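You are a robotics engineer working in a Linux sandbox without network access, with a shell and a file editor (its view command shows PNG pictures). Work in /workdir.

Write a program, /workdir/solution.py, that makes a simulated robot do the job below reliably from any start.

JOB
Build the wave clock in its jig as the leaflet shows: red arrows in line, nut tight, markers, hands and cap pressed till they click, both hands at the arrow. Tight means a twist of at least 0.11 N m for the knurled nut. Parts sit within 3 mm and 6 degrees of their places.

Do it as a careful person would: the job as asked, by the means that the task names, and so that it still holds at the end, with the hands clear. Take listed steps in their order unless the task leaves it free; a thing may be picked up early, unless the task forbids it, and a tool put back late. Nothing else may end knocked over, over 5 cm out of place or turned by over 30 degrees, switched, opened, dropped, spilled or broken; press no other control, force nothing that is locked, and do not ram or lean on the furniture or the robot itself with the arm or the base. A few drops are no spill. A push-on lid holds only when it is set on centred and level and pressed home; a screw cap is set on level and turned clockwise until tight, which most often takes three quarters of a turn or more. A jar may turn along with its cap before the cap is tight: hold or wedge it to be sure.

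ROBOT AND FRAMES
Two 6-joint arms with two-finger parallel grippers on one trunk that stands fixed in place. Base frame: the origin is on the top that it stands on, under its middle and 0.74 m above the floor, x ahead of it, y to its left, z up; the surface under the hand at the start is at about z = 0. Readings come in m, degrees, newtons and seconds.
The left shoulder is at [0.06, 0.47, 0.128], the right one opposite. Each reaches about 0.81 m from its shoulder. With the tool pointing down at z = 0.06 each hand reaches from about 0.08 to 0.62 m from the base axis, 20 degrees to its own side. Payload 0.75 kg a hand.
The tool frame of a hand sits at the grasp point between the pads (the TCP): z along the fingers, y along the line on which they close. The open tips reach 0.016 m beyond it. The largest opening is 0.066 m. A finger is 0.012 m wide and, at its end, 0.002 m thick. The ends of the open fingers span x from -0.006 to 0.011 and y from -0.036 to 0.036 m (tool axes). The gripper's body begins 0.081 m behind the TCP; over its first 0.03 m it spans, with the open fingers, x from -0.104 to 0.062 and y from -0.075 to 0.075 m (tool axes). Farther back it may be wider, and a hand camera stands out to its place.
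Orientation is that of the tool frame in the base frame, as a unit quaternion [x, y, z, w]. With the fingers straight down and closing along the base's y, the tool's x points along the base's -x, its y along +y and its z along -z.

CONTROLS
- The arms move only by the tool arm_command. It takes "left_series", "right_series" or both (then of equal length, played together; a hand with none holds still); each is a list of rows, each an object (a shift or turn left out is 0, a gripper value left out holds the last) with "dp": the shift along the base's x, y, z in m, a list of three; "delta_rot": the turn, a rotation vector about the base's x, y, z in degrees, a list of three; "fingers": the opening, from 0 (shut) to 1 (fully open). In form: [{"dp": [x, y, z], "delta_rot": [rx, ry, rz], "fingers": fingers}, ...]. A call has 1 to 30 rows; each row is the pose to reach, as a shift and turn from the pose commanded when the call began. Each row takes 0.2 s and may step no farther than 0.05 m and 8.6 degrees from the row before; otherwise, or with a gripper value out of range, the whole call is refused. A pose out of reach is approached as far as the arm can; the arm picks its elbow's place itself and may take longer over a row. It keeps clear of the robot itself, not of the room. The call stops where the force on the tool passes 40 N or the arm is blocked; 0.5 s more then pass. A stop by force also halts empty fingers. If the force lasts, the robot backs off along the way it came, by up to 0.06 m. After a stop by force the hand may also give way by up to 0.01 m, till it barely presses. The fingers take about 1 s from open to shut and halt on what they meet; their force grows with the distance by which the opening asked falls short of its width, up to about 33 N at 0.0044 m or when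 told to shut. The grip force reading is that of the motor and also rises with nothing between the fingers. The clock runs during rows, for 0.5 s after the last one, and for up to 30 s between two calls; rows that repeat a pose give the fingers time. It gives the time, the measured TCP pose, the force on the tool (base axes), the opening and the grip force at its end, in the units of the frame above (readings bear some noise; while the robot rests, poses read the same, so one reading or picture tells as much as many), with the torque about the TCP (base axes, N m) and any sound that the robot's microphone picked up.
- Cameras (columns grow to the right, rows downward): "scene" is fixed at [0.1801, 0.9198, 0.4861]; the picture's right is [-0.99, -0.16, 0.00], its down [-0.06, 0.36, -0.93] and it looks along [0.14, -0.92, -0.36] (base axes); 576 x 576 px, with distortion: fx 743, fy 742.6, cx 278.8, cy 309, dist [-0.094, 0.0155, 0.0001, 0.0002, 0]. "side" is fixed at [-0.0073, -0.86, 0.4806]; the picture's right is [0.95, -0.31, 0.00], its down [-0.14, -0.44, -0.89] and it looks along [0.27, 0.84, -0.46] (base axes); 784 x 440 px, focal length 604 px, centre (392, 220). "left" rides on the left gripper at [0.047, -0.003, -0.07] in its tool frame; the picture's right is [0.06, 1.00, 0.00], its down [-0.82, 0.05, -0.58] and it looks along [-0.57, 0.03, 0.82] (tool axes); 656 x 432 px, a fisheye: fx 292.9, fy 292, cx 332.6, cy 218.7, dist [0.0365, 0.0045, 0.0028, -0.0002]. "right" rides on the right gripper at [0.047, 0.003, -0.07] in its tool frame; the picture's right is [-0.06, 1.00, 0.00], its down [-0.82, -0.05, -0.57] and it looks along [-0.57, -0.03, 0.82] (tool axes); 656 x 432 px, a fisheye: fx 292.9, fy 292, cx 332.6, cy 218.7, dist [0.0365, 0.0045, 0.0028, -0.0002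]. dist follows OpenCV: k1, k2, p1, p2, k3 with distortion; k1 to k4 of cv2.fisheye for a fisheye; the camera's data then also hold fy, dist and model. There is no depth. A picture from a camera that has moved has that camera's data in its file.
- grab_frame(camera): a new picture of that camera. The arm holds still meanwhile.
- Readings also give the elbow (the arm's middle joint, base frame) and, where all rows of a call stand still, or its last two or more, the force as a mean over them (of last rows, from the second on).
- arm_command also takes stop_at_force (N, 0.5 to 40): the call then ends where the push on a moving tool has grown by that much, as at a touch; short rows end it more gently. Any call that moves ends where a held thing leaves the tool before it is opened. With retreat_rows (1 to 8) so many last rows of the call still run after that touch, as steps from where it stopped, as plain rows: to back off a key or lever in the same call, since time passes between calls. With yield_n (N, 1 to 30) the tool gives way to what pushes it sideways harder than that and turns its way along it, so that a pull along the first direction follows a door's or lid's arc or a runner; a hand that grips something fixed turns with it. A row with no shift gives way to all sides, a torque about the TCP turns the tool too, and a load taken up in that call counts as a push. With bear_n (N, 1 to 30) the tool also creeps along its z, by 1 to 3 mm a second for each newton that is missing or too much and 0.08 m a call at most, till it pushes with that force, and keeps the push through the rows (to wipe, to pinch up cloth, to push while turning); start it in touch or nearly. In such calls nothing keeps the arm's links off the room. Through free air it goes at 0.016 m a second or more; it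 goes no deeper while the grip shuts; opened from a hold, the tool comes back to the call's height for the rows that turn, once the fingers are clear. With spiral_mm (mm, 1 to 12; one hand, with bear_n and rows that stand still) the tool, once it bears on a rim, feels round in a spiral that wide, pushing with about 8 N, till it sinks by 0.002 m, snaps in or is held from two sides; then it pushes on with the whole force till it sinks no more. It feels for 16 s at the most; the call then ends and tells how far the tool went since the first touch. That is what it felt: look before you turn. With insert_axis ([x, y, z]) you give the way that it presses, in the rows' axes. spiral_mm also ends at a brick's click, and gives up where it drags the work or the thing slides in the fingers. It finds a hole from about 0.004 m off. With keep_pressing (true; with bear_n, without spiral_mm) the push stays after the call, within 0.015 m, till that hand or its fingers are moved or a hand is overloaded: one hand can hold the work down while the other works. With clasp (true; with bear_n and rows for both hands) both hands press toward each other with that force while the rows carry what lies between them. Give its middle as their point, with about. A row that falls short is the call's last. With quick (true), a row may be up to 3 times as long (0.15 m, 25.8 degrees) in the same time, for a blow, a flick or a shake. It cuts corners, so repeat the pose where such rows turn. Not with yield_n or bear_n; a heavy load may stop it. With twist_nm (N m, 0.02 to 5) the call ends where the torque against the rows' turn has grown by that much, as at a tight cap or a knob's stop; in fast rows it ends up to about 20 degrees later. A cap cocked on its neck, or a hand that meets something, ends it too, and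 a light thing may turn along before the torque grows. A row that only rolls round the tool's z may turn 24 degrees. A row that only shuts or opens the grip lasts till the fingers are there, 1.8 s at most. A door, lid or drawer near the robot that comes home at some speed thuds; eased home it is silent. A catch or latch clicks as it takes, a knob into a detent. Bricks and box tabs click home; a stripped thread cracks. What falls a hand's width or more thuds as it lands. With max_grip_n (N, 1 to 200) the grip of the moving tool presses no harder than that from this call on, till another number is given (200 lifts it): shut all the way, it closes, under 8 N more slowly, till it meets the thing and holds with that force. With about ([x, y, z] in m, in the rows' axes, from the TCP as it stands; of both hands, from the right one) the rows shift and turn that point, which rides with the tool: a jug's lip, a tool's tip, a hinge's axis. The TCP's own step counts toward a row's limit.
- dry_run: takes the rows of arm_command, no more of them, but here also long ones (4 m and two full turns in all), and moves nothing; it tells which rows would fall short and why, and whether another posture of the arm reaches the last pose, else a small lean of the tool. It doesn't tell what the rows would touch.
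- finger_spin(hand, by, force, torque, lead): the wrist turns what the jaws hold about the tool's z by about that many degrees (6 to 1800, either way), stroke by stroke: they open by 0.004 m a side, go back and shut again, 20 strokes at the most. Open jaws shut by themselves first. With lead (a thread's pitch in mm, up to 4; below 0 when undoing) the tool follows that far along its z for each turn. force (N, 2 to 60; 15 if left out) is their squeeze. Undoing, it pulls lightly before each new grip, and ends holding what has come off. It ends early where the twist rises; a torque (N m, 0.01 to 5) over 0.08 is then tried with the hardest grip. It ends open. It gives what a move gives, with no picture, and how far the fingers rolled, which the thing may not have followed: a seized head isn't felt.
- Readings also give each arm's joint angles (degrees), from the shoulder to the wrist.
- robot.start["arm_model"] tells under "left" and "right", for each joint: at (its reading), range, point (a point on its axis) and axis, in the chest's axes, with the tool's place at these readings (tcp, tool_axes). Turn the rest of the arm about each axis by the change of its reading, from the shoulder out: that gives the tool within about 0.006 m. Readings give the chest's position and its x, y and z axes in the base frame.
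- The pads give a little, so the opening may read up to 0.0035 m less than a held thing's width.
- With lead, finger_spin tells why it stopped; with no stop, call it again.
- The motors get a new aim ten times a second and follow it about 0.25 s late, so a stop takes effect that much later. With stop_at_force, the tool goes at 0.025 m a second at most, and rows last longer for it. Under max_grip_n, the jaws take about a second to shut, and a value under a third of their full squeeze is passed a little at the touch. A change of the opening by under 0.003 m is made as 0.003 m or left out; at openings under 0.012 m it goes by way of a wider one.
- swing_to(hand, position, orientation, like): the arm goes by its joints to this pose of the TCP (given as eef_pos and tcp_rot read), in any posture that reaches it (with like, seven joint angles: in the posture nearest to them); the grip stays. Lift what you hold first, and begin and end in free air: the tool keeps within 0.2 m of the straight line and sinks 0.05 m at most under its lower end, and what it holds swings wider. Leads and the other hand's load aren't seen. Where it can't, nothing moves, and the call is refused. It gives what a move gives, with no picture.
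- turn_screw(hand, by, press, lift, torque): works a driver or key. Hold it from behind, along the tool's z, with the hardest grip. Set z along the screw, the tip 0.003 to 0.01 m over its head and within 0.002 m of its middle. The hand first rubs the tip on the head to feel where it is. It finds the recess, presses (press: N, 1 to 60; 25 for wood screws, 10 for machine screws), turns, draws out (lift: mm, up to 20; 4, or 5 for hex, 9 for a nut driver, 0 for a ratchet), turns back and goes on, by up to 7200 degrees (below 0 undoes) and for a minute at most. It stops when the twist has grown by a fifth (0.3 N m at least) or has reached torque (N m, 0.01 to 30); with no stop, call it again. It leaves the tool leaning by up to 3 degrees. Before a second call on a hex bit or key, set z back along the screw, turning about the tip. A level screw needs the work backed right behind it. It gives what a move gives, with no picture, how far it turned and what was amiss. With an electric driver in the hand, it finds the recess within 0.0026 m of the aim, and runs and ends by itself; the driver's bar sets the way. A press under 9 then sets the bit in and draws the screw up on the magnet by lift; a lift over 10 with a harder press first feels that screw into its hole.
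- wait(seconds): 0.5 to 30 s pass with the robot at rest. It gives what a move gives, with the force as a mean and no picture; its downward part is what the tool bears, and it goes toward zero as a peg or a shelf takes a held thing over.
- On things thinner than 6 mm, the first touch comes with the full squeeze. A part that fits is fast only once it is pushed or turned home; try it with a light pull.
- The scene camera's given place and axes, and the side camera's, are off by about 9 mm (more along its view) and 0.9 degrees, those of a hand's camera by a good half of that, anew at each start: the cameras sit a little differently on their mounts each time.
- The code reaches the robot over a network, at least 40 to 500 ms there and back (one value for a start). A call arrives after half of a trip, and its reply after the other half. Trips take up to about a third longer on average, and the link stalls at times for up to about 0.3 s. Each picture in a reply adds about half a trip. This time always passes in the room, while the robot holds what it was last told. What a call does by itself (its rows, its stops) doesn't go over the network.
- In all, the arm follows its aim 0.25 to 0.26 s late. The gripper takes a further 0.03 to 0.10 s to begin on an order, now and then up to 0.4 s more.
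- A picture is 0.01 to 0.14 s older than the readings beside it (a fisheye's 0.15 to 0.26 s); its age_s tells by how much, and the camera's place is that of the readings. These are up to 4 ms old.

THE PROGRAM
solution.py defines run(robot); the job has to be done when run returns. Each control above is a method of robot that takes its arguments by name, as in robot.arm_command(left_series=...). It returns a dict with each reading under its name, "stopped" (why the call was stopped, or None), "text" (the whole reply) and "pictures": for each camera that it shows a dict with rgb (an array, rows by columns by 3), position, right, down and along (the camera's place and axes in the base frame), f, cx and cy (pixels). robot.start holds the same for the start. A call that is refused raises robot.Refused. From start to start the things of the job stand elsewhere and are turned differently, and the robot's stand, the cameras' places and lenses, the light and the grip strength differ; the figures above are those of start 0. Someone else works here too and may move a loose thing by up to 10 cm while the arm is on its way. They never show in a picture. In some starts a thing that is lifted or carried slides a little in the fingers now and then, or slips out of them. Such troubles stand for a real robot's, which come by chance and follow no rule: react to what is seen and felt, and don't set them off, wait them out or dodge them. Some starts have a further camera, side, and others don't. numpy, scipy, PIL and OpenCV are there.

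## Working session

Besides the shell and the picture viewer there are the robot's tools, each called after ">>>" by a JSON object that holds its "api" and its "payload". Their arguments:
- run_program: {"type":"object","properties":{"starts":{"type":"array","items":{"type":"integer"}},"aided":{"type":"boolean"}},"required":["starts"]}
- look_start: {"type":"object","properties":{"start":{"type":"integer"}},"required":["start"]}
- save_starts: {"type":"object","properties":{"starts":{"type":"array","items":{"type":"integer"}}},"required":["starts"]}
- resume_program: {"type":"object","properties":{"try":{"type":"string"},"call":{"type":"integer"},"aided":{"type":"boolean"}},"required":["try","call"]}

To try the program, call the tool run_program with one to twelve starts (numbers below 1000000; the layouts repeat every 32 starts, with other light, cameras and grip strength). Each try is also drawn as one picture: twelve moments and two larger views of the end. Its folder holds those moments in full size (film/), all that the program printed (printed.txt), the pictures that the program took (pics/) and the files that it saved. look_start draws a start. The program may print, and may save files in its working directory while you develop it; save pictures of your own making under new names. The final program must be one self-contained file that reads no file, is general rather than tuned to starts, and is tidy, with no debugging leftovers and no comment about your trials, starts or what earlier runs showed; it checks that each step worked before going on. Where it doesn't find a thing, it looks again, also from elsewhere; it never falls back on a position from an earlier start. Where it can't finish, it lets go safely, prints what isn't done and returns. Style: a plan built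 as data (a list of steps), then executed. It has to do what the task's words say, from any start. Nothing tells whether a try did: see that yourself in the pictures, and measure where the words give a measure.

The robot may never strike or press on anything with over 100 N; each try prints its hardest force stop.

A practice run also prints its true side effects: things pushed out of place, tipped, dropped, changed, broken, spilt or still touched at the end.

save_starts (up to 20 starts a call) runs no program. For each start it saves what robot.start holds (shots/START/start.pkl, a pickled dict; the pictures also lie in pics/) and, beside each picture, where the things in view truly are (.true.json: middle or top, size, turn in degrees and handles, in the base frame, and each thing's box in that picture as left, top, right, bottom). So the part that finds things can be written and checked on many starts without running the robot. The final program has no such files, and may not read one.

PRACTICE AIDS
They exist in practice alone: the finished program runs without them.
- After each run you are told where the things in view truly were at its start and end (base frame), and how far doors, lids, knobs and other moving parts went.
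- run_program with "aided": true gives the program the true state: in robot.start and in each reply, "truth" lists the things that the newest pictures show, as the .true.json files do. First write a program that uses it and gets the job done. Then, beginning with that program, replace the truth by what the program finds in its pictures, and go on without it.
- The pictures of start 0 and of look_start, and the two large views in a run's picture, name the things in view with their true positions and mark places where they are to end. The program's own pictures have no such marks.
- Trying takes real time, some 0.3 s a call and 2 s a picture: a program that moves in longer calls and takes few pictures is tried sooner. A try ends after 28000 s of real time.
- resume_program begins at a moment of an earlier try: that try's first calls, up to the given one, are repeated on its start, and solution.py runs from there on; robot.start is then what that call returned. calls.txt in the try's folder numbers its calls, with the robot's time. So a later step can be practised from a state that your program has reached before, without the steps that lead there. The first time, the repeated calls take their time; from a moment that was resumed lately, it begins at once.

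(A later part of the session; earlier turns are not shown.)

```bash
cd /workdir; cat src/h_bench.py src/i_stock.py
```

```text
# ---------------------------------------------------------------- the workplace

TABLE = Solid(Pose([0.3, 0, -0.1]), 3, 3, 0.1)
STAND_SIZE = 0.15
REST = {side: Pose([0.27, SHOULDER[side][1] * 0.95, 0.22], DOWN) for side in SIDES}
CRUISING_HEIGHTS = (0.06, 0.08, 0.1, 0.125, 0.18)
# Ways of looking at a place: the tool's pitch, roll and yaw.
VIEWS = [(-22, 0, 0), (10, 70, -20), (5, -70, 20), (25, 0, 35), (-10, 100, 40), (20, -20, -40), (-10, -100, -30), (-35, 0, 30), (35, 0, 0), (0, 150, 0), (-40, 0, -30)]
WIDE_VIEWS = [(-8, 0, 0), (0, 80, 0), (0, -80, 0)] + VIEWS
CLOSE_VIEWS = [(-12, 0, -15), (20, 0, 30), (22, 0, -35)] + VIEWS
SHAPES = {'dial': dial_shape, 'jig': jig_shape, **{name: partial(board_shape, name) for name in BOARDS}}
# Where each landmark is looked for: by which arm, and within which ranges of x and y.
HAUNTS = {'dial': ('left', (0.03, 0.52), (0.12, 0.52)), 'jig': ('left', (0.12, 0.48), (-0.11, 0.22)),
          'tray': ('right', (0.25, 0.6), (-0.42, -0.02)), 'rack': ('right', (0.08, 0.44), (-0.38, -0.02))}


@dataclass(eq=False)
class Part:
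    """A part on the bench or in the clock."""
    kind: Kind
    pose: Pose
    fitted: bool = False

    @property
    def middle(self):
        return self.kind.middle(self.pose)

    def solids(self):
        """Its body, then what stands out from it."""
        if self.kind is MOVEMENT:
            return [Solid(self.pose, 0.056, 0.056, 0.016), Solid(self.pose, 0.008, None, 0.032), Solid(self.pose, 0.005, None, 0.0415),
                    Solid(self.pose, 0.003, None, 0.0545), Solid(self.pose @ level([0.039, 0, 0]), 0.022, 0.018, 0.002)]
        solids = [Solid(self.pose, self.kind.width, None, self.kind.height)]
        if self.kind in (HOUR, MINUTE):
            length, breadth = self.kind.solids[1].max(0)[:2]
            solids.append(Solid(self.pose @ level([length / 2, 0, 0]), length, 2 * breadth, 0.0015))
        return solids


class Bench:
    """What is known of the workplace, and how the arms get about in it."""

    def __init__(self, robot):
        self.cal, self.clicks = Calibration(), []
        self.arms = {side: Arm(robot, side, self.cal, self.clicks) for side in SIDES}
        self.left, self.right = self.arms.values()
        self.places, self.parts, self.stand = {'table': Pose()}, [], None

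    def tall_solids(self):
        foot, length = (self.places['leaflet'], LEAFLET_LENGTH + 0.04) if 'leaflet' in self.places else (level([0.48, 0.04, 0]), 0.66)
        return TRUNK + PEDESTALS + [Solid(foot @ Pose(X * 0.005, turn(Y * 30)), 0.02, length, 0.31)]

    def surfaces(self, without=()):
        """The flat-topped things on which a part can lie."""
        solids = [Solid(self.places[name], *size) for name, size in BOARDS.items() if name in self.places]
        if 'jig' in self.places:
            jig = self.places['jig']
            solids += [Solid(jig, 2 * JIG_RADIUS, None, JIG_FLOOR), Solid(jig @ level([0.12, 0, 0]), 0.06, 2 * TAB_HALF, JIG_FLOOR),
                       Solid(jig @ level([0.008, 0, 0]), 0.096, 0.08, POCKET_FLOOR)]
        if 'dial' in self.places and 'dial' not in without:
            solids.append(pillar(self.places['dial'].p * [1, 1, 0], 2 * DIAL_RADIUS, self.places['dial'].p[2]))
        return solids + [self.stand] * bool(self.stand)

    def solids(self, without=()):
        """All the low things that a hand could run into, the table included."""
        solids = [TABLE] + self.surfaces(without) + [solid for part in self.parts if part not in without for solid in part.solids()]
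        if 'jig' in self.places:
            jig = self.places['jig']
            solids += [Solid(jig, 2 * POCKET_OUTER, 2 * POCKET_OUTER, POCKET_TOP)] + [pillar(jig(post), 0.012, POST_TOP) for post in POSTS]
        if 'tray' in self.places:
            solids += [Solid(self.places['tray'] @ level([x, -0.025, 0]), 0.008, 0.034, BAR_TOP) for x in (-0.09, -0.03, 0.03)]
        return solids

    def headroom(self, arm, pose):
        """How far an arm with its tool at this pose stays from the tall things and from itself; negative if it cannot get there."""
        q = arm.joints(pose)
        if not in_range(q):
            return -1.0
        hand, tall = pose(hand_points(0.04)[::3]), self.tall_solids()
        centres, radii = limb_balls(self.cal, arm.side, q)
        upper_arm = np.vstack([SHOULDER[arm.side] + np.outer([0, 0.5], centres[0] - SHOULDER[arm.side]), centres[:3]])
        return min(gap(tall, hand), gap(tall + [TABLE], centres[3:], radii[3:]), norm(hand[:, None] - upper_arm).min() - 0.045)

    def route(self, arm, goal):
        """Waypoints up, across as low as is safe, and down to the goal; None if there are none."""
        start, shoulder, solids = arm.pose, SHOULDER[arm.side], self.solids()
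        least = min(0.015, self.headroom(arm, goal) - 0.003, max(self.headroom(arm, start), 0) - 0.003)
        skin = np.vstack([hand_points(arm.width)[::2], hand_points(FULL_OPENING)[::2] if arm.load is None else arm.load.points()])
        for detour, height in itertools.product((None, 0.34, 0.26), CRUISING_HEIGHTS):
            across = [pose.shifted(Z * max(0, height - pose.p[2])) for pose in (start, goal)]
            first, last = map(arm.joints, across)
            if first is None or last is None:
                continue
            if detour:
                middle = self.cal.tool(arm.side, (first + last) / 2)
                outward = heading(np.clip(bearing(middle.p - shoulder) * SENSE[arm.side], -70, 65) * SENSE[arm.side])
                across.insert(1, Pose(shoulder * [1, 1, 0] + detour * outward + Z * max(pose.p[2] for pose in across), middle.R))
            ways = [arm.way(a, b, 0.025) for a, b in zip(across, across[1:])]
            if None in ways or not in_range(last) or not arm.reaches(goal):
                continue
            poses = sum(ways, across[:1])
            if all(gap(solids, pose(skin)) > 0.012 for pose in poses) and all(self.headroom(arm, pose) > least for pose in poses[2::2]):
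                stops = across + [goal]
                return [b for a, b in zip([start] + stops, stops) if norm(b.p - a.p) > 0.002 or norm(turn_of(b.R @ a.R.T)) > 1] or [goal]
        return None

    def travel(self, arm, goal, alone=True, **options):
        """Takes an arm to the goal by a clear route, after sending the other arm out of the way."""
        other = self.left if arm is self.right else self.right
        if alone and abs(other.pose.p[1] - goal.p[1]) < 0.45 and norm(other.pose.p - REST[other.side].p) > 0.03:
            self.travel(other, REST[other.side], alone=False)
        stops = self.route(arm, goal)
        if stops is None:
            raise Setback(f'the {arm.side} arm has no clear way to {goal.p.round(3)}')
        arm.go(*stops, **options)

    def viewpoints(self, arm, target, distance, views=VIEWS):
        """Tool poses, clear of everything, from which an arm's camera sees the target."""
        for farther, (pitch, roll, yaw) in itertools.product((1, 1.35), views):
            pose = arm.view_of(target, distance * farther, pitch, roll, yaw)
            if self.headroom(arm, pose) > 0.025 and gap(self.solids(), pose(hand_points(FULL_OPENING))) > 0.02 and self.route(arm, pose):
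                yield pose

    def looks(self, arm, target, distance, count, views=VIEWS):
        """Pictures of the target from one viewpoint after the other."""
        for pose in itertools.islice(self.viewpoints(arm, target, distance, views), count):
            self.travel(arm, pose, opening=FULL_OPENING if arm.load is None else None, rest=2)
            yield arm.look()

    def view(self, picture):
        return picture, self.cal.camera(picture)

    def learn_fingers(self, arm):
        """Places the camera against the fingers."""
        self.travel(arm, REST[arm.side].turned(Y * 15).shifted(X * 0.05), alone=False, opening=FULL_OPENING)
        for opening in (0.018, FULL_OPENING):
            arm.fingers(opening, 5)
            self.cal.absorb(arm.look(), ['fingers'])

    def find_landmark(self, name):
        """Looks about until a landmark's edges are found; gives its pose and the picture."""
        def allowed(cells):
            x, y = cells[..., 0], cells[..., 1]
            taken = [norm(cells - pose.p) < 0.09 for other, pose in self.places.items() if other in HAUNTS and other != name]
            return (x > xs[0]) & (x < xs[1]) & (y > ys[0]) & (y < ys[1]) & ~np.any(taken, axis=0)

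        side, xs, ys = HAUNTS[name]
        for picture in self.looks(self.arms[side], np.array([min(np.mean(xs), 0.36), np.mean(ys), 0.02]), 0.35, 6, WIDE_VIEWS):
            pose, score = spot_landmark(self.cal, [picture], name, allowed)
            if score < 0.45:
                continue
            if name not in BOARDS:
                plain = partial(dial_shape, hours=(), centre=False) if name == 'dial' else partial(jig_shape, turned=False)
                pose = fit_shape(plain, pose, (20, 20, 0.01, 0.01, 0.01, 0.01), [self.view(picture)], 0.02).pose
                yaw = spot_arrow(self.cal, [picture], pose.p + Z * JIG_FLOOR * (name == 'jig'), 0.07 if name == 'dial' else 0.13)
                if yaw is None:
                    continue
                pose = level(pose.p, yaw)
            fit = fit_shape(SHAPES[name], pose, (15, 15, 8, 2, 2, 5), [self.view(picture)], 0.015 if name in BOARDS else 0.008)
            if fit.support > 0.4 and fit.count > 35:
                return level([*fit.pose.p[:2], pose.p[2]], fit.pose.yaw), picture
        raise Setback(f'the {name} was not found')

    def absorb(self, pictures, names=None, reach=None):
        for picture in pictures:
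            self.cal.absorb(picture, names or list(self.cal.homes), reach)
            self.places.update({name: self.cal.landmark(name) for name in self.cal.homes})
            picture.forget()

    def add_landmark(self, name):
        pose, picture = self.find_landmark(name)
        self.cal.add_landmark(name, SHAPES[name], pose)
        self.absorb([picture], [name], 14)

    def tour(self, arm, target, count, names=None):
        """Calibrates an arm on pictures of the landmarks from several sides."""
        self.absorb(self.looks(arm, target, 0.2, count), names)

    def scenes(self):
        return [picture for picture in self.cal.pictures if 'fingers' not in picture.sightings]

    def find_leaflet(self):
        """The leaflet's foot is the first pale edge beyond the jig."""
        pose, score = spot_landmark(self.cal, self.scenes(), 'leaflet', lambda cells: cells[..., 0] > self.places['jig'].p[0] + JIG_RADIUS)
        if score > 0.5:
            self.places['leaflet'] = pose

    def calibrate(self):
        """Finds the dial, the jig, the rack and the tray, and calibrates both arms on them."""
        for arm in self.arms.values():
            self.learn_fingers(arm)
        self.add_landmark('dial')
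        self.tour(self.left, self.places['dial'].p, 5)
        self.add_landmark('jig')
        self.find_leaflet()
        self.tour(self.left, self.places['jig'].p + Z * 0.02, 6)
        self.find_leaflet()
        self.add_landmark('tray')
        self.add_landmark('rack')
        self.tour(self.right, (self.places['rack'].p + self.places['tray'].p) / 2, 5, list(BOARDS))
        self.tour(self.right, self.places['rack'].p, 2)
        self.tour(self.right, self.places['jig'].p + Z * 0.02, 5)
        self.absorb(self.scenes())
        self.find_leaflet()
        self.stand = pillar(self.places['dial'].p * [1, 1, 0], STAND_SIZE, STAND_HEIGHT)


# ---------------------------------------------------------------- finding the parts

CELL = 0.002
PLAUSIBLE, SURE = 0.5, 0.66
BENCH_AREA = ((-0.05, 0.7), (-0.6, 0.56))
TRAY_SLOTS = {RUBBER: (-0.09, -0.025, 0), BRASS: (-0.03, -0.025, 0), NUT: (0.03, -0.025, 0), MINUTE: (-0.1, 0.025, 0), HOUR: (0.025, 0.025, 0)}
# Places that the survey looks at, and by which arm; those of the second round only if something is still missing.
SURVEY = [[('right', 0.1, -0.03), ('right', 0.06, -0.2), ('right', 0.2, -0.36), ('right', 0.38, -0.38), ('right', 0.56, -0.3), ('right', 0.4, -0.08), ('left', 0.14, 0.08)],
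          [('left', 0.3, 0.05), ('left', 0.44, 0.2), ('left', 0.3, 0.36), ('left', 0.08, 0.2), ('right', 0.25, -0.15), ('right', 0.44, -0.2), ('right', 0.4, -0.5)]]


def likeness(kind, pose, views):
    """How much more of a part's colour the views show inside its outline than around it."""
    scores = []
    for picture, camera in views:
        hulls = [cv2.convexHull(camera.project(pose(solid)).astype(np.float32))[:, 0] for solid in kind.solids[:1 if kind is MOVEMENT else None]]
        corner = np.vstack(hulls).min(0).round() - 10
        width, height = np.minimum(np.vstack(hulls).max(0) - corner + 10, 700).astype(int)
        inside = np.zeros((height, width), np.uint8)
        for hull in hulls:
            cv2.fillConvexPoly(inside, ((hull - corner) * 16).round().astype(np.int32), 1, cv2.LINE_8, 4)
        away = cv2.distanceTransform(1 - inside, cv2.DIST_L2, 3)
        pixels = np.dstack(np.meshgrid(np.arange(width), np.arange(height))) + corner
        tone, clear = sample(picture.layer(kind.tone), pixels), sample(picture.layer('clear'), pixels) > 0.99
        inner, ring = clear & (inside > 0), clear & (away > 1.2) & (away < 5)
        if inner.sum() > 20 and ring.sum() > 20:
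            scores.append(tone[inner].mean() - tone[ring].mean())
    return float(np.mean(scores)) if scores else 0.0


def footprint(kind, yaw):
    """A filter that answers to a part's shape, seen from above, in a map of its colour."""
    solids = kind.solids[:2 if kind in (HOUR, MINUTE) else 1]
    reach = int(max(norm(solid[:, :2]).max() for solid in solids) / CELL) + 6
    inside = np.zeros((2 * reach + 1,) * 2, np.uint8)
    for solid in solids:
        cv2.fillConvexPoly(inside, cv2.convexHull(((level([0, 0, 0], yaw)(solid)[:, 1::-1] / CELL + reach) * 16).astype(np.int32)), 1, cv2.LINE_8, 4)
    away = cv2.distanceTransform(1 - inside, cv2.DIST_L2, 3)
    ring = (away > 1.5) & (away < 4)
    return (inside / inside.sum() - ring / ring.sum()).astype(np.float32)


def attitudes_at_rest(kind, yaw):
    """The ways in which a part can lie."""
    if kind is MOVEMENT:
        return [turn(Z * (yaw + k)) for k in (0, 90, 180, 270)]
    if kind in POINTED:
        return [turn(Z * yaw), turn(Z * yaw) @ turn(X * 180) @ turn(Y * -np.degrees(0.0065 / kind.solids[1][:, 0].max()))]
    tilts = {LARGE: (44, 90), SMALL: (53, 90), CAP: (90,), NUT: (90,)}.get(kind, ())
    return [np.eye(3)] + [turn(X * 180)] * bool(kind.peg) + [turn(Z * k) @ turn(Y * tilt) for tilt in tilts for k in range(0, 360 if kind.peg else 180, 45)]


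def overlap(a, b):
    return min(solid.distance(second.middle[None])[0] - second.kind.width / 4 for first, second in ((a, b), (b, a)) for solid in first.solids()) < 0


class Stock(Bench):
    """The bench with its loose parts."""

    def loose(self, kind=None):
        return [part for part in self.parts if not part.fitted and kind in (None, part.kind)]

    def missing(self, kind):
        return KIT[kind] - sum(part.kind is kind for part in self.parts) - sum(bool(arm.load) and arm.load.part.kind is kind for arm in self.arms.values())

    def floor(self, points):
        """The height of the surface, parts aside, under each point."""
        flat = np.reshape(points, (-1, 3)) * [1, 1, 0] + Z * 0.003
        return np.max([(top.distance(flat) < 0) * 2 * top.half[2] for top in self.surfaces()], axis=0).reshape(np.shape(points)[:-1])

    def on_board(self, name, point):
        return bool(Solid(self.places[name], *BOARDS[name]).distance(point[None] * [1, 1, 0] + Z * 0.003)[0] < 0)

    def best_views(self, pictures, point, count=3):
        """The nearest views of a point that differ in direction."""
        chosen = []
        for picture, camera in sorted(map(self.view, pictures), key=lambda view: norm(view[1].p - point)):
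            around = camera.project(point + 0.008 * heading(np.arange(0, 360, 90.0)))
            sight = unit(camera.p - point)
            if sample(picture.layer('clear'), around).min() > 0.99 and sight[2] > 0.45 and all(angle_between(sight, c.p - point) > 10 for _, c in chosen):
                chosen.append((picture, camera))
        return chosen[:count]

    def examine(self, kind, place, yaw, pictures, known=None):
        """How well, from 0 to 1, a part of this kind explains the pictures of a place, and in what pose; no pose if they do not show the place."""
        def tried(start, favour):
            upright = abs(start.R[2, 2]) > 0.99
            fit = fit_part(kind, start, (4, 4, 0.15, 0.3, 0.3, 15 if kind in POINTED or not upright else 0.01), views, 0.005)
            return (fit.support + likeness(kind, fit.pose, views)) / 2 + favour + 0.03 * upright, fit.pose

        place = np.array([*place[:2], self.floor(place)])
        views = self.best_views(pictures, place + Z * 0.008)
        if not views:
            return 0.0, None
        holes = list(self.places['rack'](RACK_HOLES)) + [self.places['dial'](dial_hole(hour)) for hour in HOURS if 'dial' in self.places]
        likely = [Pose(hole) for hole in holes if kind.peg and norm((hole - place)[:2]) < 0.006]
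        likely += [level([*place[:2], BAR_TOP], yaw)] * (not kind.peg and self.on_board('tray', place))
        results = [tried(start, 0.1 * bool(kind.peg)) for start in likely] + ([tried(known, 0)] if known else [])
        if max((score for score, _ in results), default=0) < 0.8:
            starts = [kind.resting(place, R) for R in attitudes_at_rest(kind, yaw)]
            results += [tried(start, 0) for start in starts[:2] + sorted(starts[2:], key=lambda start: -likeness(kind, start, views))[:5]]
        return max(results, key=lambda result: result[0])

    def tone_maps(self, pictures, cells):
        """For each colour, the share of the pictures that show it just above each cell."""
        cells = cells + Z * (self.floor(cells) + 0.006)[..., None]
        count = np.zeros(cells.shape[:2], np.float32)
        totals = {tone: count.copy() for tone in {'bench'} | {kind.tone for kind in KIT}}
        for picture, camera in map(self.view, pictures):
            pixels, sight = camera.project(cells), camera.p - cells
            weight = sample(picture.layer('clear'), pixels) * (sight[..., 2] > 0.55 * norm(sight)) * (norm(sight) < 0.45)
            count += weight
            for tone, total in totals.items():
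                total += weight * sample(picture.layer(tone), pixels)
        return {tone: total / np.maximum(count, 1) for tone, total in totals.items()}

    def open_ground(self, cells, bench):
        """Which cells are on the table, but neither under the robot, the leaflet or a known part, nor on a red arrow."""
        flat, table = cells.reshape(-1, 3), np.zeros(bench.shape, np.uint8)
        ground = np.argwhere((bench > 0.5) | (self.floor(cells) > 0))[:, ::-1].astype(np.int32)
        if len(ground):
            cv2.fillConvexPoly(table, cv2.convexHull(ground), 1)
        arrows = [pillar(self.places[name](X * radius) * [1, 1, 0], 0.01, 1) for name, radius in (('jig', 0.13), ('dial', 0.07)) if name in self.places]
        free = np.min([solid.distance(flat) for solid in TRUNK + PEDESTALS + arrows], axis=0) > 0.012
        if 'leaflet' in self.places:
            x, y, _ = self.places['leaflet'].inverse()(flat).T
            free &= (x < -0.005) | (np.abs(y) > LEAFLET_LENGTH / 2 + 0.02)
        for solid in (solid for part in self.parts for solid in part.solids()):
            near = norm(flat[:, :2] - solid.foot.p[:2]) < 2 * norm(solid.half) + 0.01
            free[near] &= solid.distance(flat[near] + Z * solid.foot(Z * solid.half)[2]) > 0.003
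        return free.reshape(bench.shape) & ndimage.binary_erosion(table, iterations=8)

    def candidates(self, kind, cells, tones, allowed):
        """Places, each with a yaw, at which a part of this kind may be: its slot in the tray, then where its colour and shape show best."""
        if kind in TRAY_SLOTS:
            slot = self.places['tray'] @ level(TRAY_SLOTS[kind])
            if np.any(allowed & (norm(cells - slot.p) < CELL)):
                yield slot.p, slot.yaw
        yaws = range(0, 90, 10) if kind is MOVEMENT else range(0, 360, 6) if kind in POINTED else [0]
        answers = np.array([cv2.filter2D(tones, -1, footprint(kind, yaw), borderType=cv2.BORDER_REPLICATE) for yaw in yaws])
        peaks = answers.max(0) * allowed
        while peaks.max() > 0.22:
            at = np.unravel_index(peaks.argmax(), peaks.shape)
            peaks *= norm(cells - cells[at]) > 0.9 * kind.width
            yield cells[at], yaws[answers[:, at[0], at[1]].argmax()]

    def enter(self, part):
        if self.missing(part.kind) and not any(overlap(part, other) for other in self.parts):
            self.parts.append(part)

    def take_stock(self, pictures, centre=(0.3, 0.0), radius=0.7):
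        """Brings the list of loose parts within a radius of a centre up to date with the pictures."""
        for part in self.loose():
            if norm(part.middle[:2] - centre[:2]) < radius:
                score, pose = self.examine(part.kind, part.middle, part.pose.yaw, pictures, part.pose)
                part.pose = pose or part.pose
                if pose and score < PLAUSIBLE:
                    self.parts.remove(part)
        xs, ys = (np.arange(max(c - radius - 0.03, low), min(c + radius + 0.03, high), CELL) for c, (low, high) in zip(centre, BENCH_AREA))
        cells = np.stack(np.meshgrid(xs, ys, [0], indexing='ij'), -1)[:, :, 0]
        maps, doubtful = self.tone_maps(pictures, cells), []
        for kind in filter(self.missing, KIT):
            allowed = self.open_ground(cells, maps['bench']) & (norm(cells[..., :2] - centre[:2]) < radius)
            for place, yaw in itertools.islice(self.candidates(kind, cells, maps[kind.tone], allowed), self.missing(kind) + 7):
                score, pose = self.examine(kind, place, yaw, pictures)
                if score > SURE:
                    self.enter(Part(kind, pose))
                elif score > PLAUSIBLE:
                    doubtful.append((score, Part(kind, pose)))
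                if not self.missing(kind):
                    break
        for _, part in sorted(doubtful, key=lambda pair: -pair[0]):
            self.enter(part)
        for picture in pictures:
            picture.forget()

    def survey(self, kinds, pictures=()):
        """Looks over the bench until all parts of these kinds are known."""
        for places in SURVEY:
            pictures = [*pictures, *(picture for side, x, y in places for picture in self.looks(self.arms[side], np.array([x, y, 0]), 0.28, 2, WIDE_VIEWS))]
            self.take_stock(pictures)
            if not any(map(self.missing, kinds)):
                return
```

```bash
cd /workdir; cat src/a_geometry.py src/b_camera.py
```

```text
"""Builds the wave clock in its jig.

The hand cameras first calibrate both arms on the jig, the trays and the dial. The leaflet's steps
are then drawn up as a list and carried out one by one, each checked by sight before the next.
Lengths are in metres and angles in degrees unless a name or a comment says otherwise.
"""
import itertools
import re
from dataclasses import dataclass
from functools import partial

import cv2
import numpy as np
from scipy import ndimage
from scipy.spatial.transform import Rotation

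# ---------------------------------------------------------------- geometry

MM = 0.001
X, Y, Z = np.eye(3)
DOWN = np.diag([-1.0, 1.0, -1.0])


def turn(vector):
    """Rotation matrix of a rotation vector."""
    return cv2.Rodrigues(np.radians(np.asarray(vector, float)))[0]


def turn_of(matrix):
    """Rotation vector of a rotation matrix."""
    return Rotation.from_matrix(matrix).as_rotvec(degrees=True)


def norm(v):
    return np.linalg.norm(v, axis=-1)


def unit(v):
    v = np.asarray(v, float)
    return v / (norm(v)[..., None] + 1e-12)


def wrap(angle, period=360.0):
    return (angle + period / 2) % period - period / 2


def bearing(v):
    return float(np.degrees(np.arctan2(v[1], v[0])))


def heading(angle):
    a = np.radians(angle)
    return np.stack([np.cos(a), np.sin(a), np.zeros_like(a)], -1)


def angle_between(a, b):
    return float(np.degrees(np.arccos(np.clip(unit(a) @ unit(b), -1, 1))))


def attitude(yaw, pitch=0.0, roll=0.0):
    """Tool axes: fingers down, swung forward by pitch towards the bearing yaw, rolled about themselves."""
    return turn(Z * yaw) @ turn(-Y * pitch) @ DOWN @ turn(Z * roll)


class Pose:
    """A rigid placement: origin p and axes R."""

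    def __init__(self, p=(0, 0, 0), R=np.eye(3)):
        self.p, self.R = np.array(p, float), np.array(R, float)

    def __matmul__(self, other):
        return Pose(self.p + self.R @ other.p, self.R @ other.R)

    def __call__(self, points):
        return np.asarray(points, float) @ self.R.T + self.p

    def inverse(self):
        return Pose(-self.R.T @ self.p, self.R.T)

    def shifted(self, by):
        return Pose(self.p + by, self.R)

    def turned(self, vector, about=None):
        about, R = self.p if about is None else about, turn(vector)
        return Pose(about + R @ (self.p - about), R @ self.R)

    def towards(self, other, part):
        return Pose(self.p + (other.p - self.p) * part, turn(turn_of(other.R @ self.R.T) * part) @ self.R)

    @property
    def yaw(self):
        return bearing(self.R[:, 0])

    @property
    def tilt(self):
        return angle_between(self.R[:, 2], Z)


def level(p, yaw=0.0):
    return Pose(p, turn(Z * yaw))


# ---------------------------------------------------------------- the arms' linkage

SIDES = ('left', 'right')
SENSE = {'left': -1.0, 'right': 1.0}
SHOULDER = {'left': np.array([0.06, 0.47, 0.128]), 'right': np.array([0.06, -0.47, 0.128])}
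LINKS = np.array([[0, 0, 0], [0.06, 0, 0.3], [0, 0, 0.3], [0, 0, 0], [0, 0, 0], [0, 0, 0.2]])


def forward(side, q, base=None):
    """The tool's pose at joint angles q, with a point on each joint's axis and that axis."""
    base = base or Pose(SHOULDER[side])
    p, R, points, axes = base.p, base.R, [], []
    for axis, angle, link in zip((Z * SENSE[side], Y, Y, Z * SENSE[side], Y, Z * SENSE[side]), q, LINKS):
        points.append(p)
        axes.append(R @ axis)
        R = R @ turn(axis * angle)
        p = p + R @ link
    return Pose(p, R), np.array(points), np.array(axes)


def inverse(side, tool, base=None, wrist_down=True):
    """Joint angles for a tool pose (elbow up, wrist bent down or up), or None beyond the arm's length."""
    tool = (base or Pose(SHOULDER[side])).inverse() @ tool
    wrist = tool.p - LINKS[5, 2] * tool.R[:, 2]
    upper, fore, crook = norm(LINKS[1]), norm(LINKS[2]), np.arctan2(LINKS[1, 0], LINKS[1, 2])
    cosine = (wrist @ wrist - upper ** 2 - fore ** 2) / (2 * upper * fore)
    if abs(cosine) >= 1:
        return None
    bend = np.arccos(cosine)
    lean = np.arctan2(norm(wrist[:2]), wrist[2]) - np.arctan2(fore * np.sin(bend), upper + fore * cosine)
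    q = np.degrees([np.arctan2(wrist[1], wrist[0]), lean - crook, bend + crook])
    M = (turn(Z * q[0]) @ turn(Y * (q[1] + q[2]))).T @ tool.R
    hand = np.degrees([np.arctan2(M[1, 2], M[0, 2]), np.arccos(np.clip(M[2, 2], -1, 1)), np.arctan2(M[2, 1], -M[2, 0])])
    if not wrist_down:
        hand = wrap(hand * [1, -1, 1] + [180, 0, 180])
    return np.r_[q, hand] * [SENSE[side], 1, 1, SENSE[side], 1, SENSE[side]]


def slides(directions):
    """Twists (motion of the origin, turn in radians) per millimetre along these directions."""
    return np.c_[directions * MM, np.zeros_like(directions)]


def hinges(points, axes):
    """Twists per degree about these axes."""
    return np.radians(np.c_[np.cross(points, axes), axes])


# ---------------------------------------------------------------- pictures

LINEAR = ((np.arange(256) / 255.0) ** 2.2).astype(np.float32)


def camera_mount(side):
    """Where a hand camera is meant to sit in its tool's frame."""
    s = -SENSE[side]
    axes = np.array([[0.0603 * s, 0.9982, 0], [-0.8164, 0.0494 * s, -0.5755], [-0.5744, 0.0346 * s, 0.8179]])
    return Pose([0.0474, -0.0029 * s, -0.0703], Rotation.from_matrix(axes.T).as_matrix())


MOUNT = {side: camera_mount(side) for side in SIDES}


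class Camera:
    """A fisheye camera at a pose."""

    def __init__(self, pose, focal, centre, dist):
        self.pose, self.p, self.focal, self.centre, self.dist = pose, pose.p, focal, centre, dist

    def at(self, pose):
        return Camera(pose, self.focal, self.centre, self.dist)

    def stretch(self, theta):
        t, k = theta * theta, self.dist
        return 1 + t * (k[0] + t * (k[1] + t * (k[2] + t * k[3])))

    def project(self, points):
        v = (points - self.p) @ self.pose.R
        r = np.hypot(v[..., 0], v[..., 1]) + 1e-12
        theta = np.minimum(np.arctan2(r, v[..., 2]), 1.7)
        return v[..., :2] * (theta * self.stretch(theta) / r)[..., None] * self.focal + self.centre

    def rays(self, pixels):
        v = (np.asarray(pixels, float) - self.centre) / self.focal
        theta = bent = norm(v) + 1e-12
        for _ in range(6):
            theta = bent / self.stretch(theta)
        return np.concatenate([v * (np.sin(theta) / bent)[..., None], np.cos(theta)[..., None]], -1) @ self.pose.R.T

    def on_level(self, pixels, z):
        rays = self.rays(pixels)
        return self.p + rays * ((z - self.p[2]) / np.minimum(rays[..., 2:], -1e-3))

    def slope(self, points, normals):
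        """How many pixels the points' images move along the normals, per metre along x, y and z."""
        moved = self.project(points[:, None] + 1e-5 * np.eye(3)) - self.project(points)[:, None]
        return (moved * normals[:, None]).sum(-1) / 1e-5


def sample(image, pixels):
    """Bilinear values of an image at an array of pixel positions; 0 outside it."""
    shape = pixels.shape[:-1]
    count = int(np.prod(shape))
    grid = np.zeros((count // 512 + 1, 512, 2), np.float32)
    grid.reshape(-1, 2)[:count] = pixels.reshape(-1, 2)
    values = cv2.remap(image, grid, None, cv2.INTER_LINEAR)
    return values.reshape(-1, *image.shape[2:])[:count].reshape(shape + image.shape[2:])


@dataclass
class Outline:
    """Points on a thing's edges, each with the edge's direction and a direction out of the thing."""
    points: np.ndarray
    along: np.ndarray
    out: np.ndarray

    def __add__(self, other):
        return Outline(*(np.vstack(pair) for pair in zip(vars(self).values(), vars(other).values())))

    def __getitem__(self, keep):
        return Outline(self.points[keep], self.along[keep], self.out[keep])

    def placed(self, pose):
        return Outline(pose(self.points), self.along @ pose.R.T, self.out @ pose.R.T)

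    def flipped(self):
        return Outline(self.points, self.along, -self.out)

    def facing(self, eye):
        """The cosine between each point's way out and its way to the eye."""
        return (unit(eye - self.points) * self.out).sum(1)

    def seen_by(self, camera):
        """The points' pixels and the outward normals in the picture."""
        pixels = camera.project(self.points)
        tangent = unit(camera.project(self.points + 1e-5 * self.along) - pixels)
        normal = tangent[:, ::-1] * [1, -1]
        outward = ((camera.project(self.points + 1e-5 * self.out) - pixels) * normal).sum(1)
        return pixels, normal * np.where(outward < 0, -1, 1)[:, None]


def joined(outlines):
    return sum(outlines, Outline(*np.zeros((3, 0, 3))))


def circle(centre, radius, count):
    out = heading(np.arange(count) * 360.0 / count)
    return Outline(np.asarray(centre, float) + radius * out, np.cross(Z, out), out)


def line(a, b, out, count, margin=0.06):
    a, b = np.asarray(a, float), np.asarray(b, float)
    points = a + np.outer(np.linspace(margin, 1 - margin, count), b - a)
    return Outline(points, np.tile(unit(b - a), (count, 1)), np.tile(unit(out), (count, 1)))


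def polygon(corners, z, spacing, closed=True):
    """The edges between corners that run anticlockwise on the level z."""
    corners = [np.array([x, y, z]) for x, y in corners]
    pairs = zip(corners, corners[1:] + corners[:1] * closed)
    return joined(line(a, b, np.cross(b - a, Z), max(2, int(norm(b - a) / spacing))) for a, b in pairs)


def rectangle(length, width):
    return [(length / 2, -width / 2), (length / 2, width / 2), (-length / 2, width / 2), (-length / 2, -width / 2)]


def strongest_rise(image, pixels, normals, reach):
    """Offset along each normal, within reach pixels, where the image rises (a colour image: changes) most; and by how much."""
    steps = np.arange(-np.ceil(reach) - 4, np.ceil(reach) + 4.1, 0.5)
    grid = pixels[:, None] + normals[:, None] * steps[:, None]
    aside = (normals[:, ::-1] * [1, -1])[:, None]
    profile = sum(sample(image, grid + aside * k) for k in (-1, 0, 1)) / 3
    rise = ndimage.gaussian_filter1d(profile, 1.6, axis=1, order=1) * 2
    rise = norm(rise) if image.ndim == 3 else rise
    best = np.where(np.abs(steps) <= reach, rise * (1 - 0.4 * (steps / reach) ** 2), -np.inf).argmax(1)
    rows = np.arange(len(best))
    best += np.argmax([rise[rows, best + k] for k in (-1, 0, 1)], axis=0) - 1
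    a, b, c = (rise[rows, best + k] for k in (-1, 0, 1))
    offset = steps[best] + 0.25 * np.clip((a - c) / np.minimum(a - 2 * b + c, -1e-9), -1, 1)
    return offset, np.where((b >= a) & (b >= c), b, 0)


# Edges of a finger, in millimetres from its pad's plane (tool axes): across the tip, up the far side, up the back.
FINGER_EDGES = np.array([[[8.6, 0, 15.6], [-1.4, -0.1, 15.6]], [[-1.35, -0.15, 15.6], [-10.8, 2.5, -10.4]], [[8.5, 1.95, 15.6], [13.8, 13.15, -10.4]]])
FINGER_HULL = np.array([[8.6, 0, 15.6], [-1.4, -0.1, 15.6], [8.5, 1.95, 15.6], [-1.4, 1.95, 15.6], [-10.8, 2.5, -10.4], [13.8, 13.2, -10.4],
                        [-28, 7, -58], [36, 7, -58], [24, 25, -38], [36, 30, -58], [-28, 30, -58]])


def finger_points(points, width, sign):
    return (points * MM + Y * width / 2) * [1, sign, 1]


def finger_outline(width):
    """The fingers' visible edges in the tool's frame."""
    parts = []
    for sign in (1, -1):
        for (a, b), out, count, margin in zip(finger_points(FINGER_EDGES, width, sign), (Z, -Y * sign, Y * sign), (6, 14, 12), (0.22, 0.1, 0.12)):
            parts.append(line(a, b, out, count, margin))
    return joined(parts)


class Picture:
    """A hand camera's picture with the joint angles it was taken at, and its colours sorted."""

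    def __init__(self, side, data, width, cal, wrist_down=True):
        self.side, self.width, self.rgb, self.cal = side, width, data['rgb'], cal
        axes = Rotation.from_matrix(np.array([data['right'], data['down'], data['along']]).T).as_matrix()
        self.q = inverse(side, Pose(data['position'], axes) @ MOUNT[side].inverse(), None, wrist_down)
        self.lens = Camera(MOUNT[side], np.array([data['f'], data['fy']]), np.array([data['cx'], data['cy']]) - 0.5, data['dist'])
        self.sightings, self.equations, self.layers = {}, None, {}

    def layer(self, name):
        if name not in self.layers:
            self.layers[name] = getattr(self, 'make_' + name)()
        return self.layers[name]

    def make_colour(self):
        """Linear colours, scaled so that the green bench has the same colour in every light."""
        colour = LINEAR[self.rgb]
        coarse = cv2.resize(colour, None, fx=0.25, fy=0.25, interpolation=cv2.INTER_AREA).reshape(-1, 3)
        bench = coarse[(coarse[:, 0] < 0.7 * coarse[:, 1]) & (coarse[:, 2] < 0.85 * coarse[:, 1]) & (coarse[:, 1] > 0.03)]
        if len(bench) < 200:
            return colour
        cast = np.median(bench / bench[:, 1:2], axis=0)
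        gain = (np.array([0.43, 1, 0.55]) / cast) ** 0.6 * 0.2 / np.percentile(bench[:, 1], 65)
        return colour * gain.astype(np.float32)

    def make_smooth(self):
        return cv2.GaussianBlur(self.layer('colour'), (0, 0), 1.0)

    def make_light(self):
        return self.layer('colour').mean(2)

    def make_shade(self):
        return np.sqrt(self.layer('light'))

    def make_tint(self):
        """Colours in which a change of hue counts for more than a change of brightness."""
        root = np.sqrt(self.layer('colour') + 0.002)
        return root - 0.7 * root.mean(2, keepdims=True)

    def make_warmth(self):
        return self.layer('colour')[..., 0] - 0.8 * self.layer('colour')[..., 1]

    def make_hue(self):
        """Logarithms of red over green and of blue over green."""
        logs = np.log(self.layer('smooth') + 0.003)
        return np.dstack([logs[..., 0] - logs[..., 1], logs[..., 2] - logs[..., 1]])

    def make_bench(self):
        red, blue = self.layer('hue').transpose(2, 0, 1)
        return ((red < -0.3) & (blue < -0.15)).astype(np.float32)

    def make_wood(self):
        red, blue = self.layer('hue').transpose(2, 0, 1)
        return ((red > 0.05) & (blue < -0.5) & (red < 1.3)).astype(np.float32)

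    def make_black(self):
        red, blue = self.layer('hue').transpose(2, 0, 1)
        return ((self.layer('smooth').mean(2) < 0.05) & (red > -0.3) & (red < 0.45) & (blue > -0.55) & (blue < 0.5)).astype(np.float32)

    def make_gold(self):
        red, blue = self.layer('hue').transpose(2, 0, 1)
        gleam = (red > -0.25) & (blue < -0.4) & (red + 0.25 * blue < -0.17)
        return np.maximum((blue < -1.95) & (red < 1.1), 0.7 * gleam).astype(np.float32)

    def make_steel(self):
        red, blue = self.layer('hue').transpose(2, 0, 1)
        return ((self.layer('smooth').mean(2) > 0.04) & (red > -0.25) & (red < 0.3) & (blue > -0.5) & (blue < 0.3)).astype(np.float32)

    def make_red(self):
        red, blue = self.layer('hue').transpose(2, 0, 1)
        return ((red > 1.2) & (red - blue > 1.2) & (blue > -0.9)).astype(np.float32)

    def make_clear(self):
        """1 where neither the fingers nor the lens's rim hide the view."""
        clear = np.zeros(self.rgb.shape[:2], np.uint8)
        cv2.circle(clear, tuple(self.lens.centre.astype(int).tolist()), 322, 1, -1)
        clear[:3], clear[-3:], clear[:, :3], clear[:, -3:] = 0, 0, 0, 0
        for sign in (1, -1):
            corners = finger_points(FINGER_HULL, self.width, sign)
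            chords = corners[:, None, None] + (corners - corners[:, None])[:, :, None] * np.linspace(0, 1, 12)[:, None]
            cv2.polylines(clear, self.lens.at(self.cal.mount(self.side)).project(chords).reshape(-1, 12, 2).round().astype(np.int32), False, 0, 5)
        count, labels, stats, _ = cv2.connectedComponentsWithStats(clear, connectivity=4)
        return (labels == 1 + stats[1:, cv2.CC_STAT_AREA].argmax()).astype(np.float32)

    def forget(self):
        self.layers = {}
```

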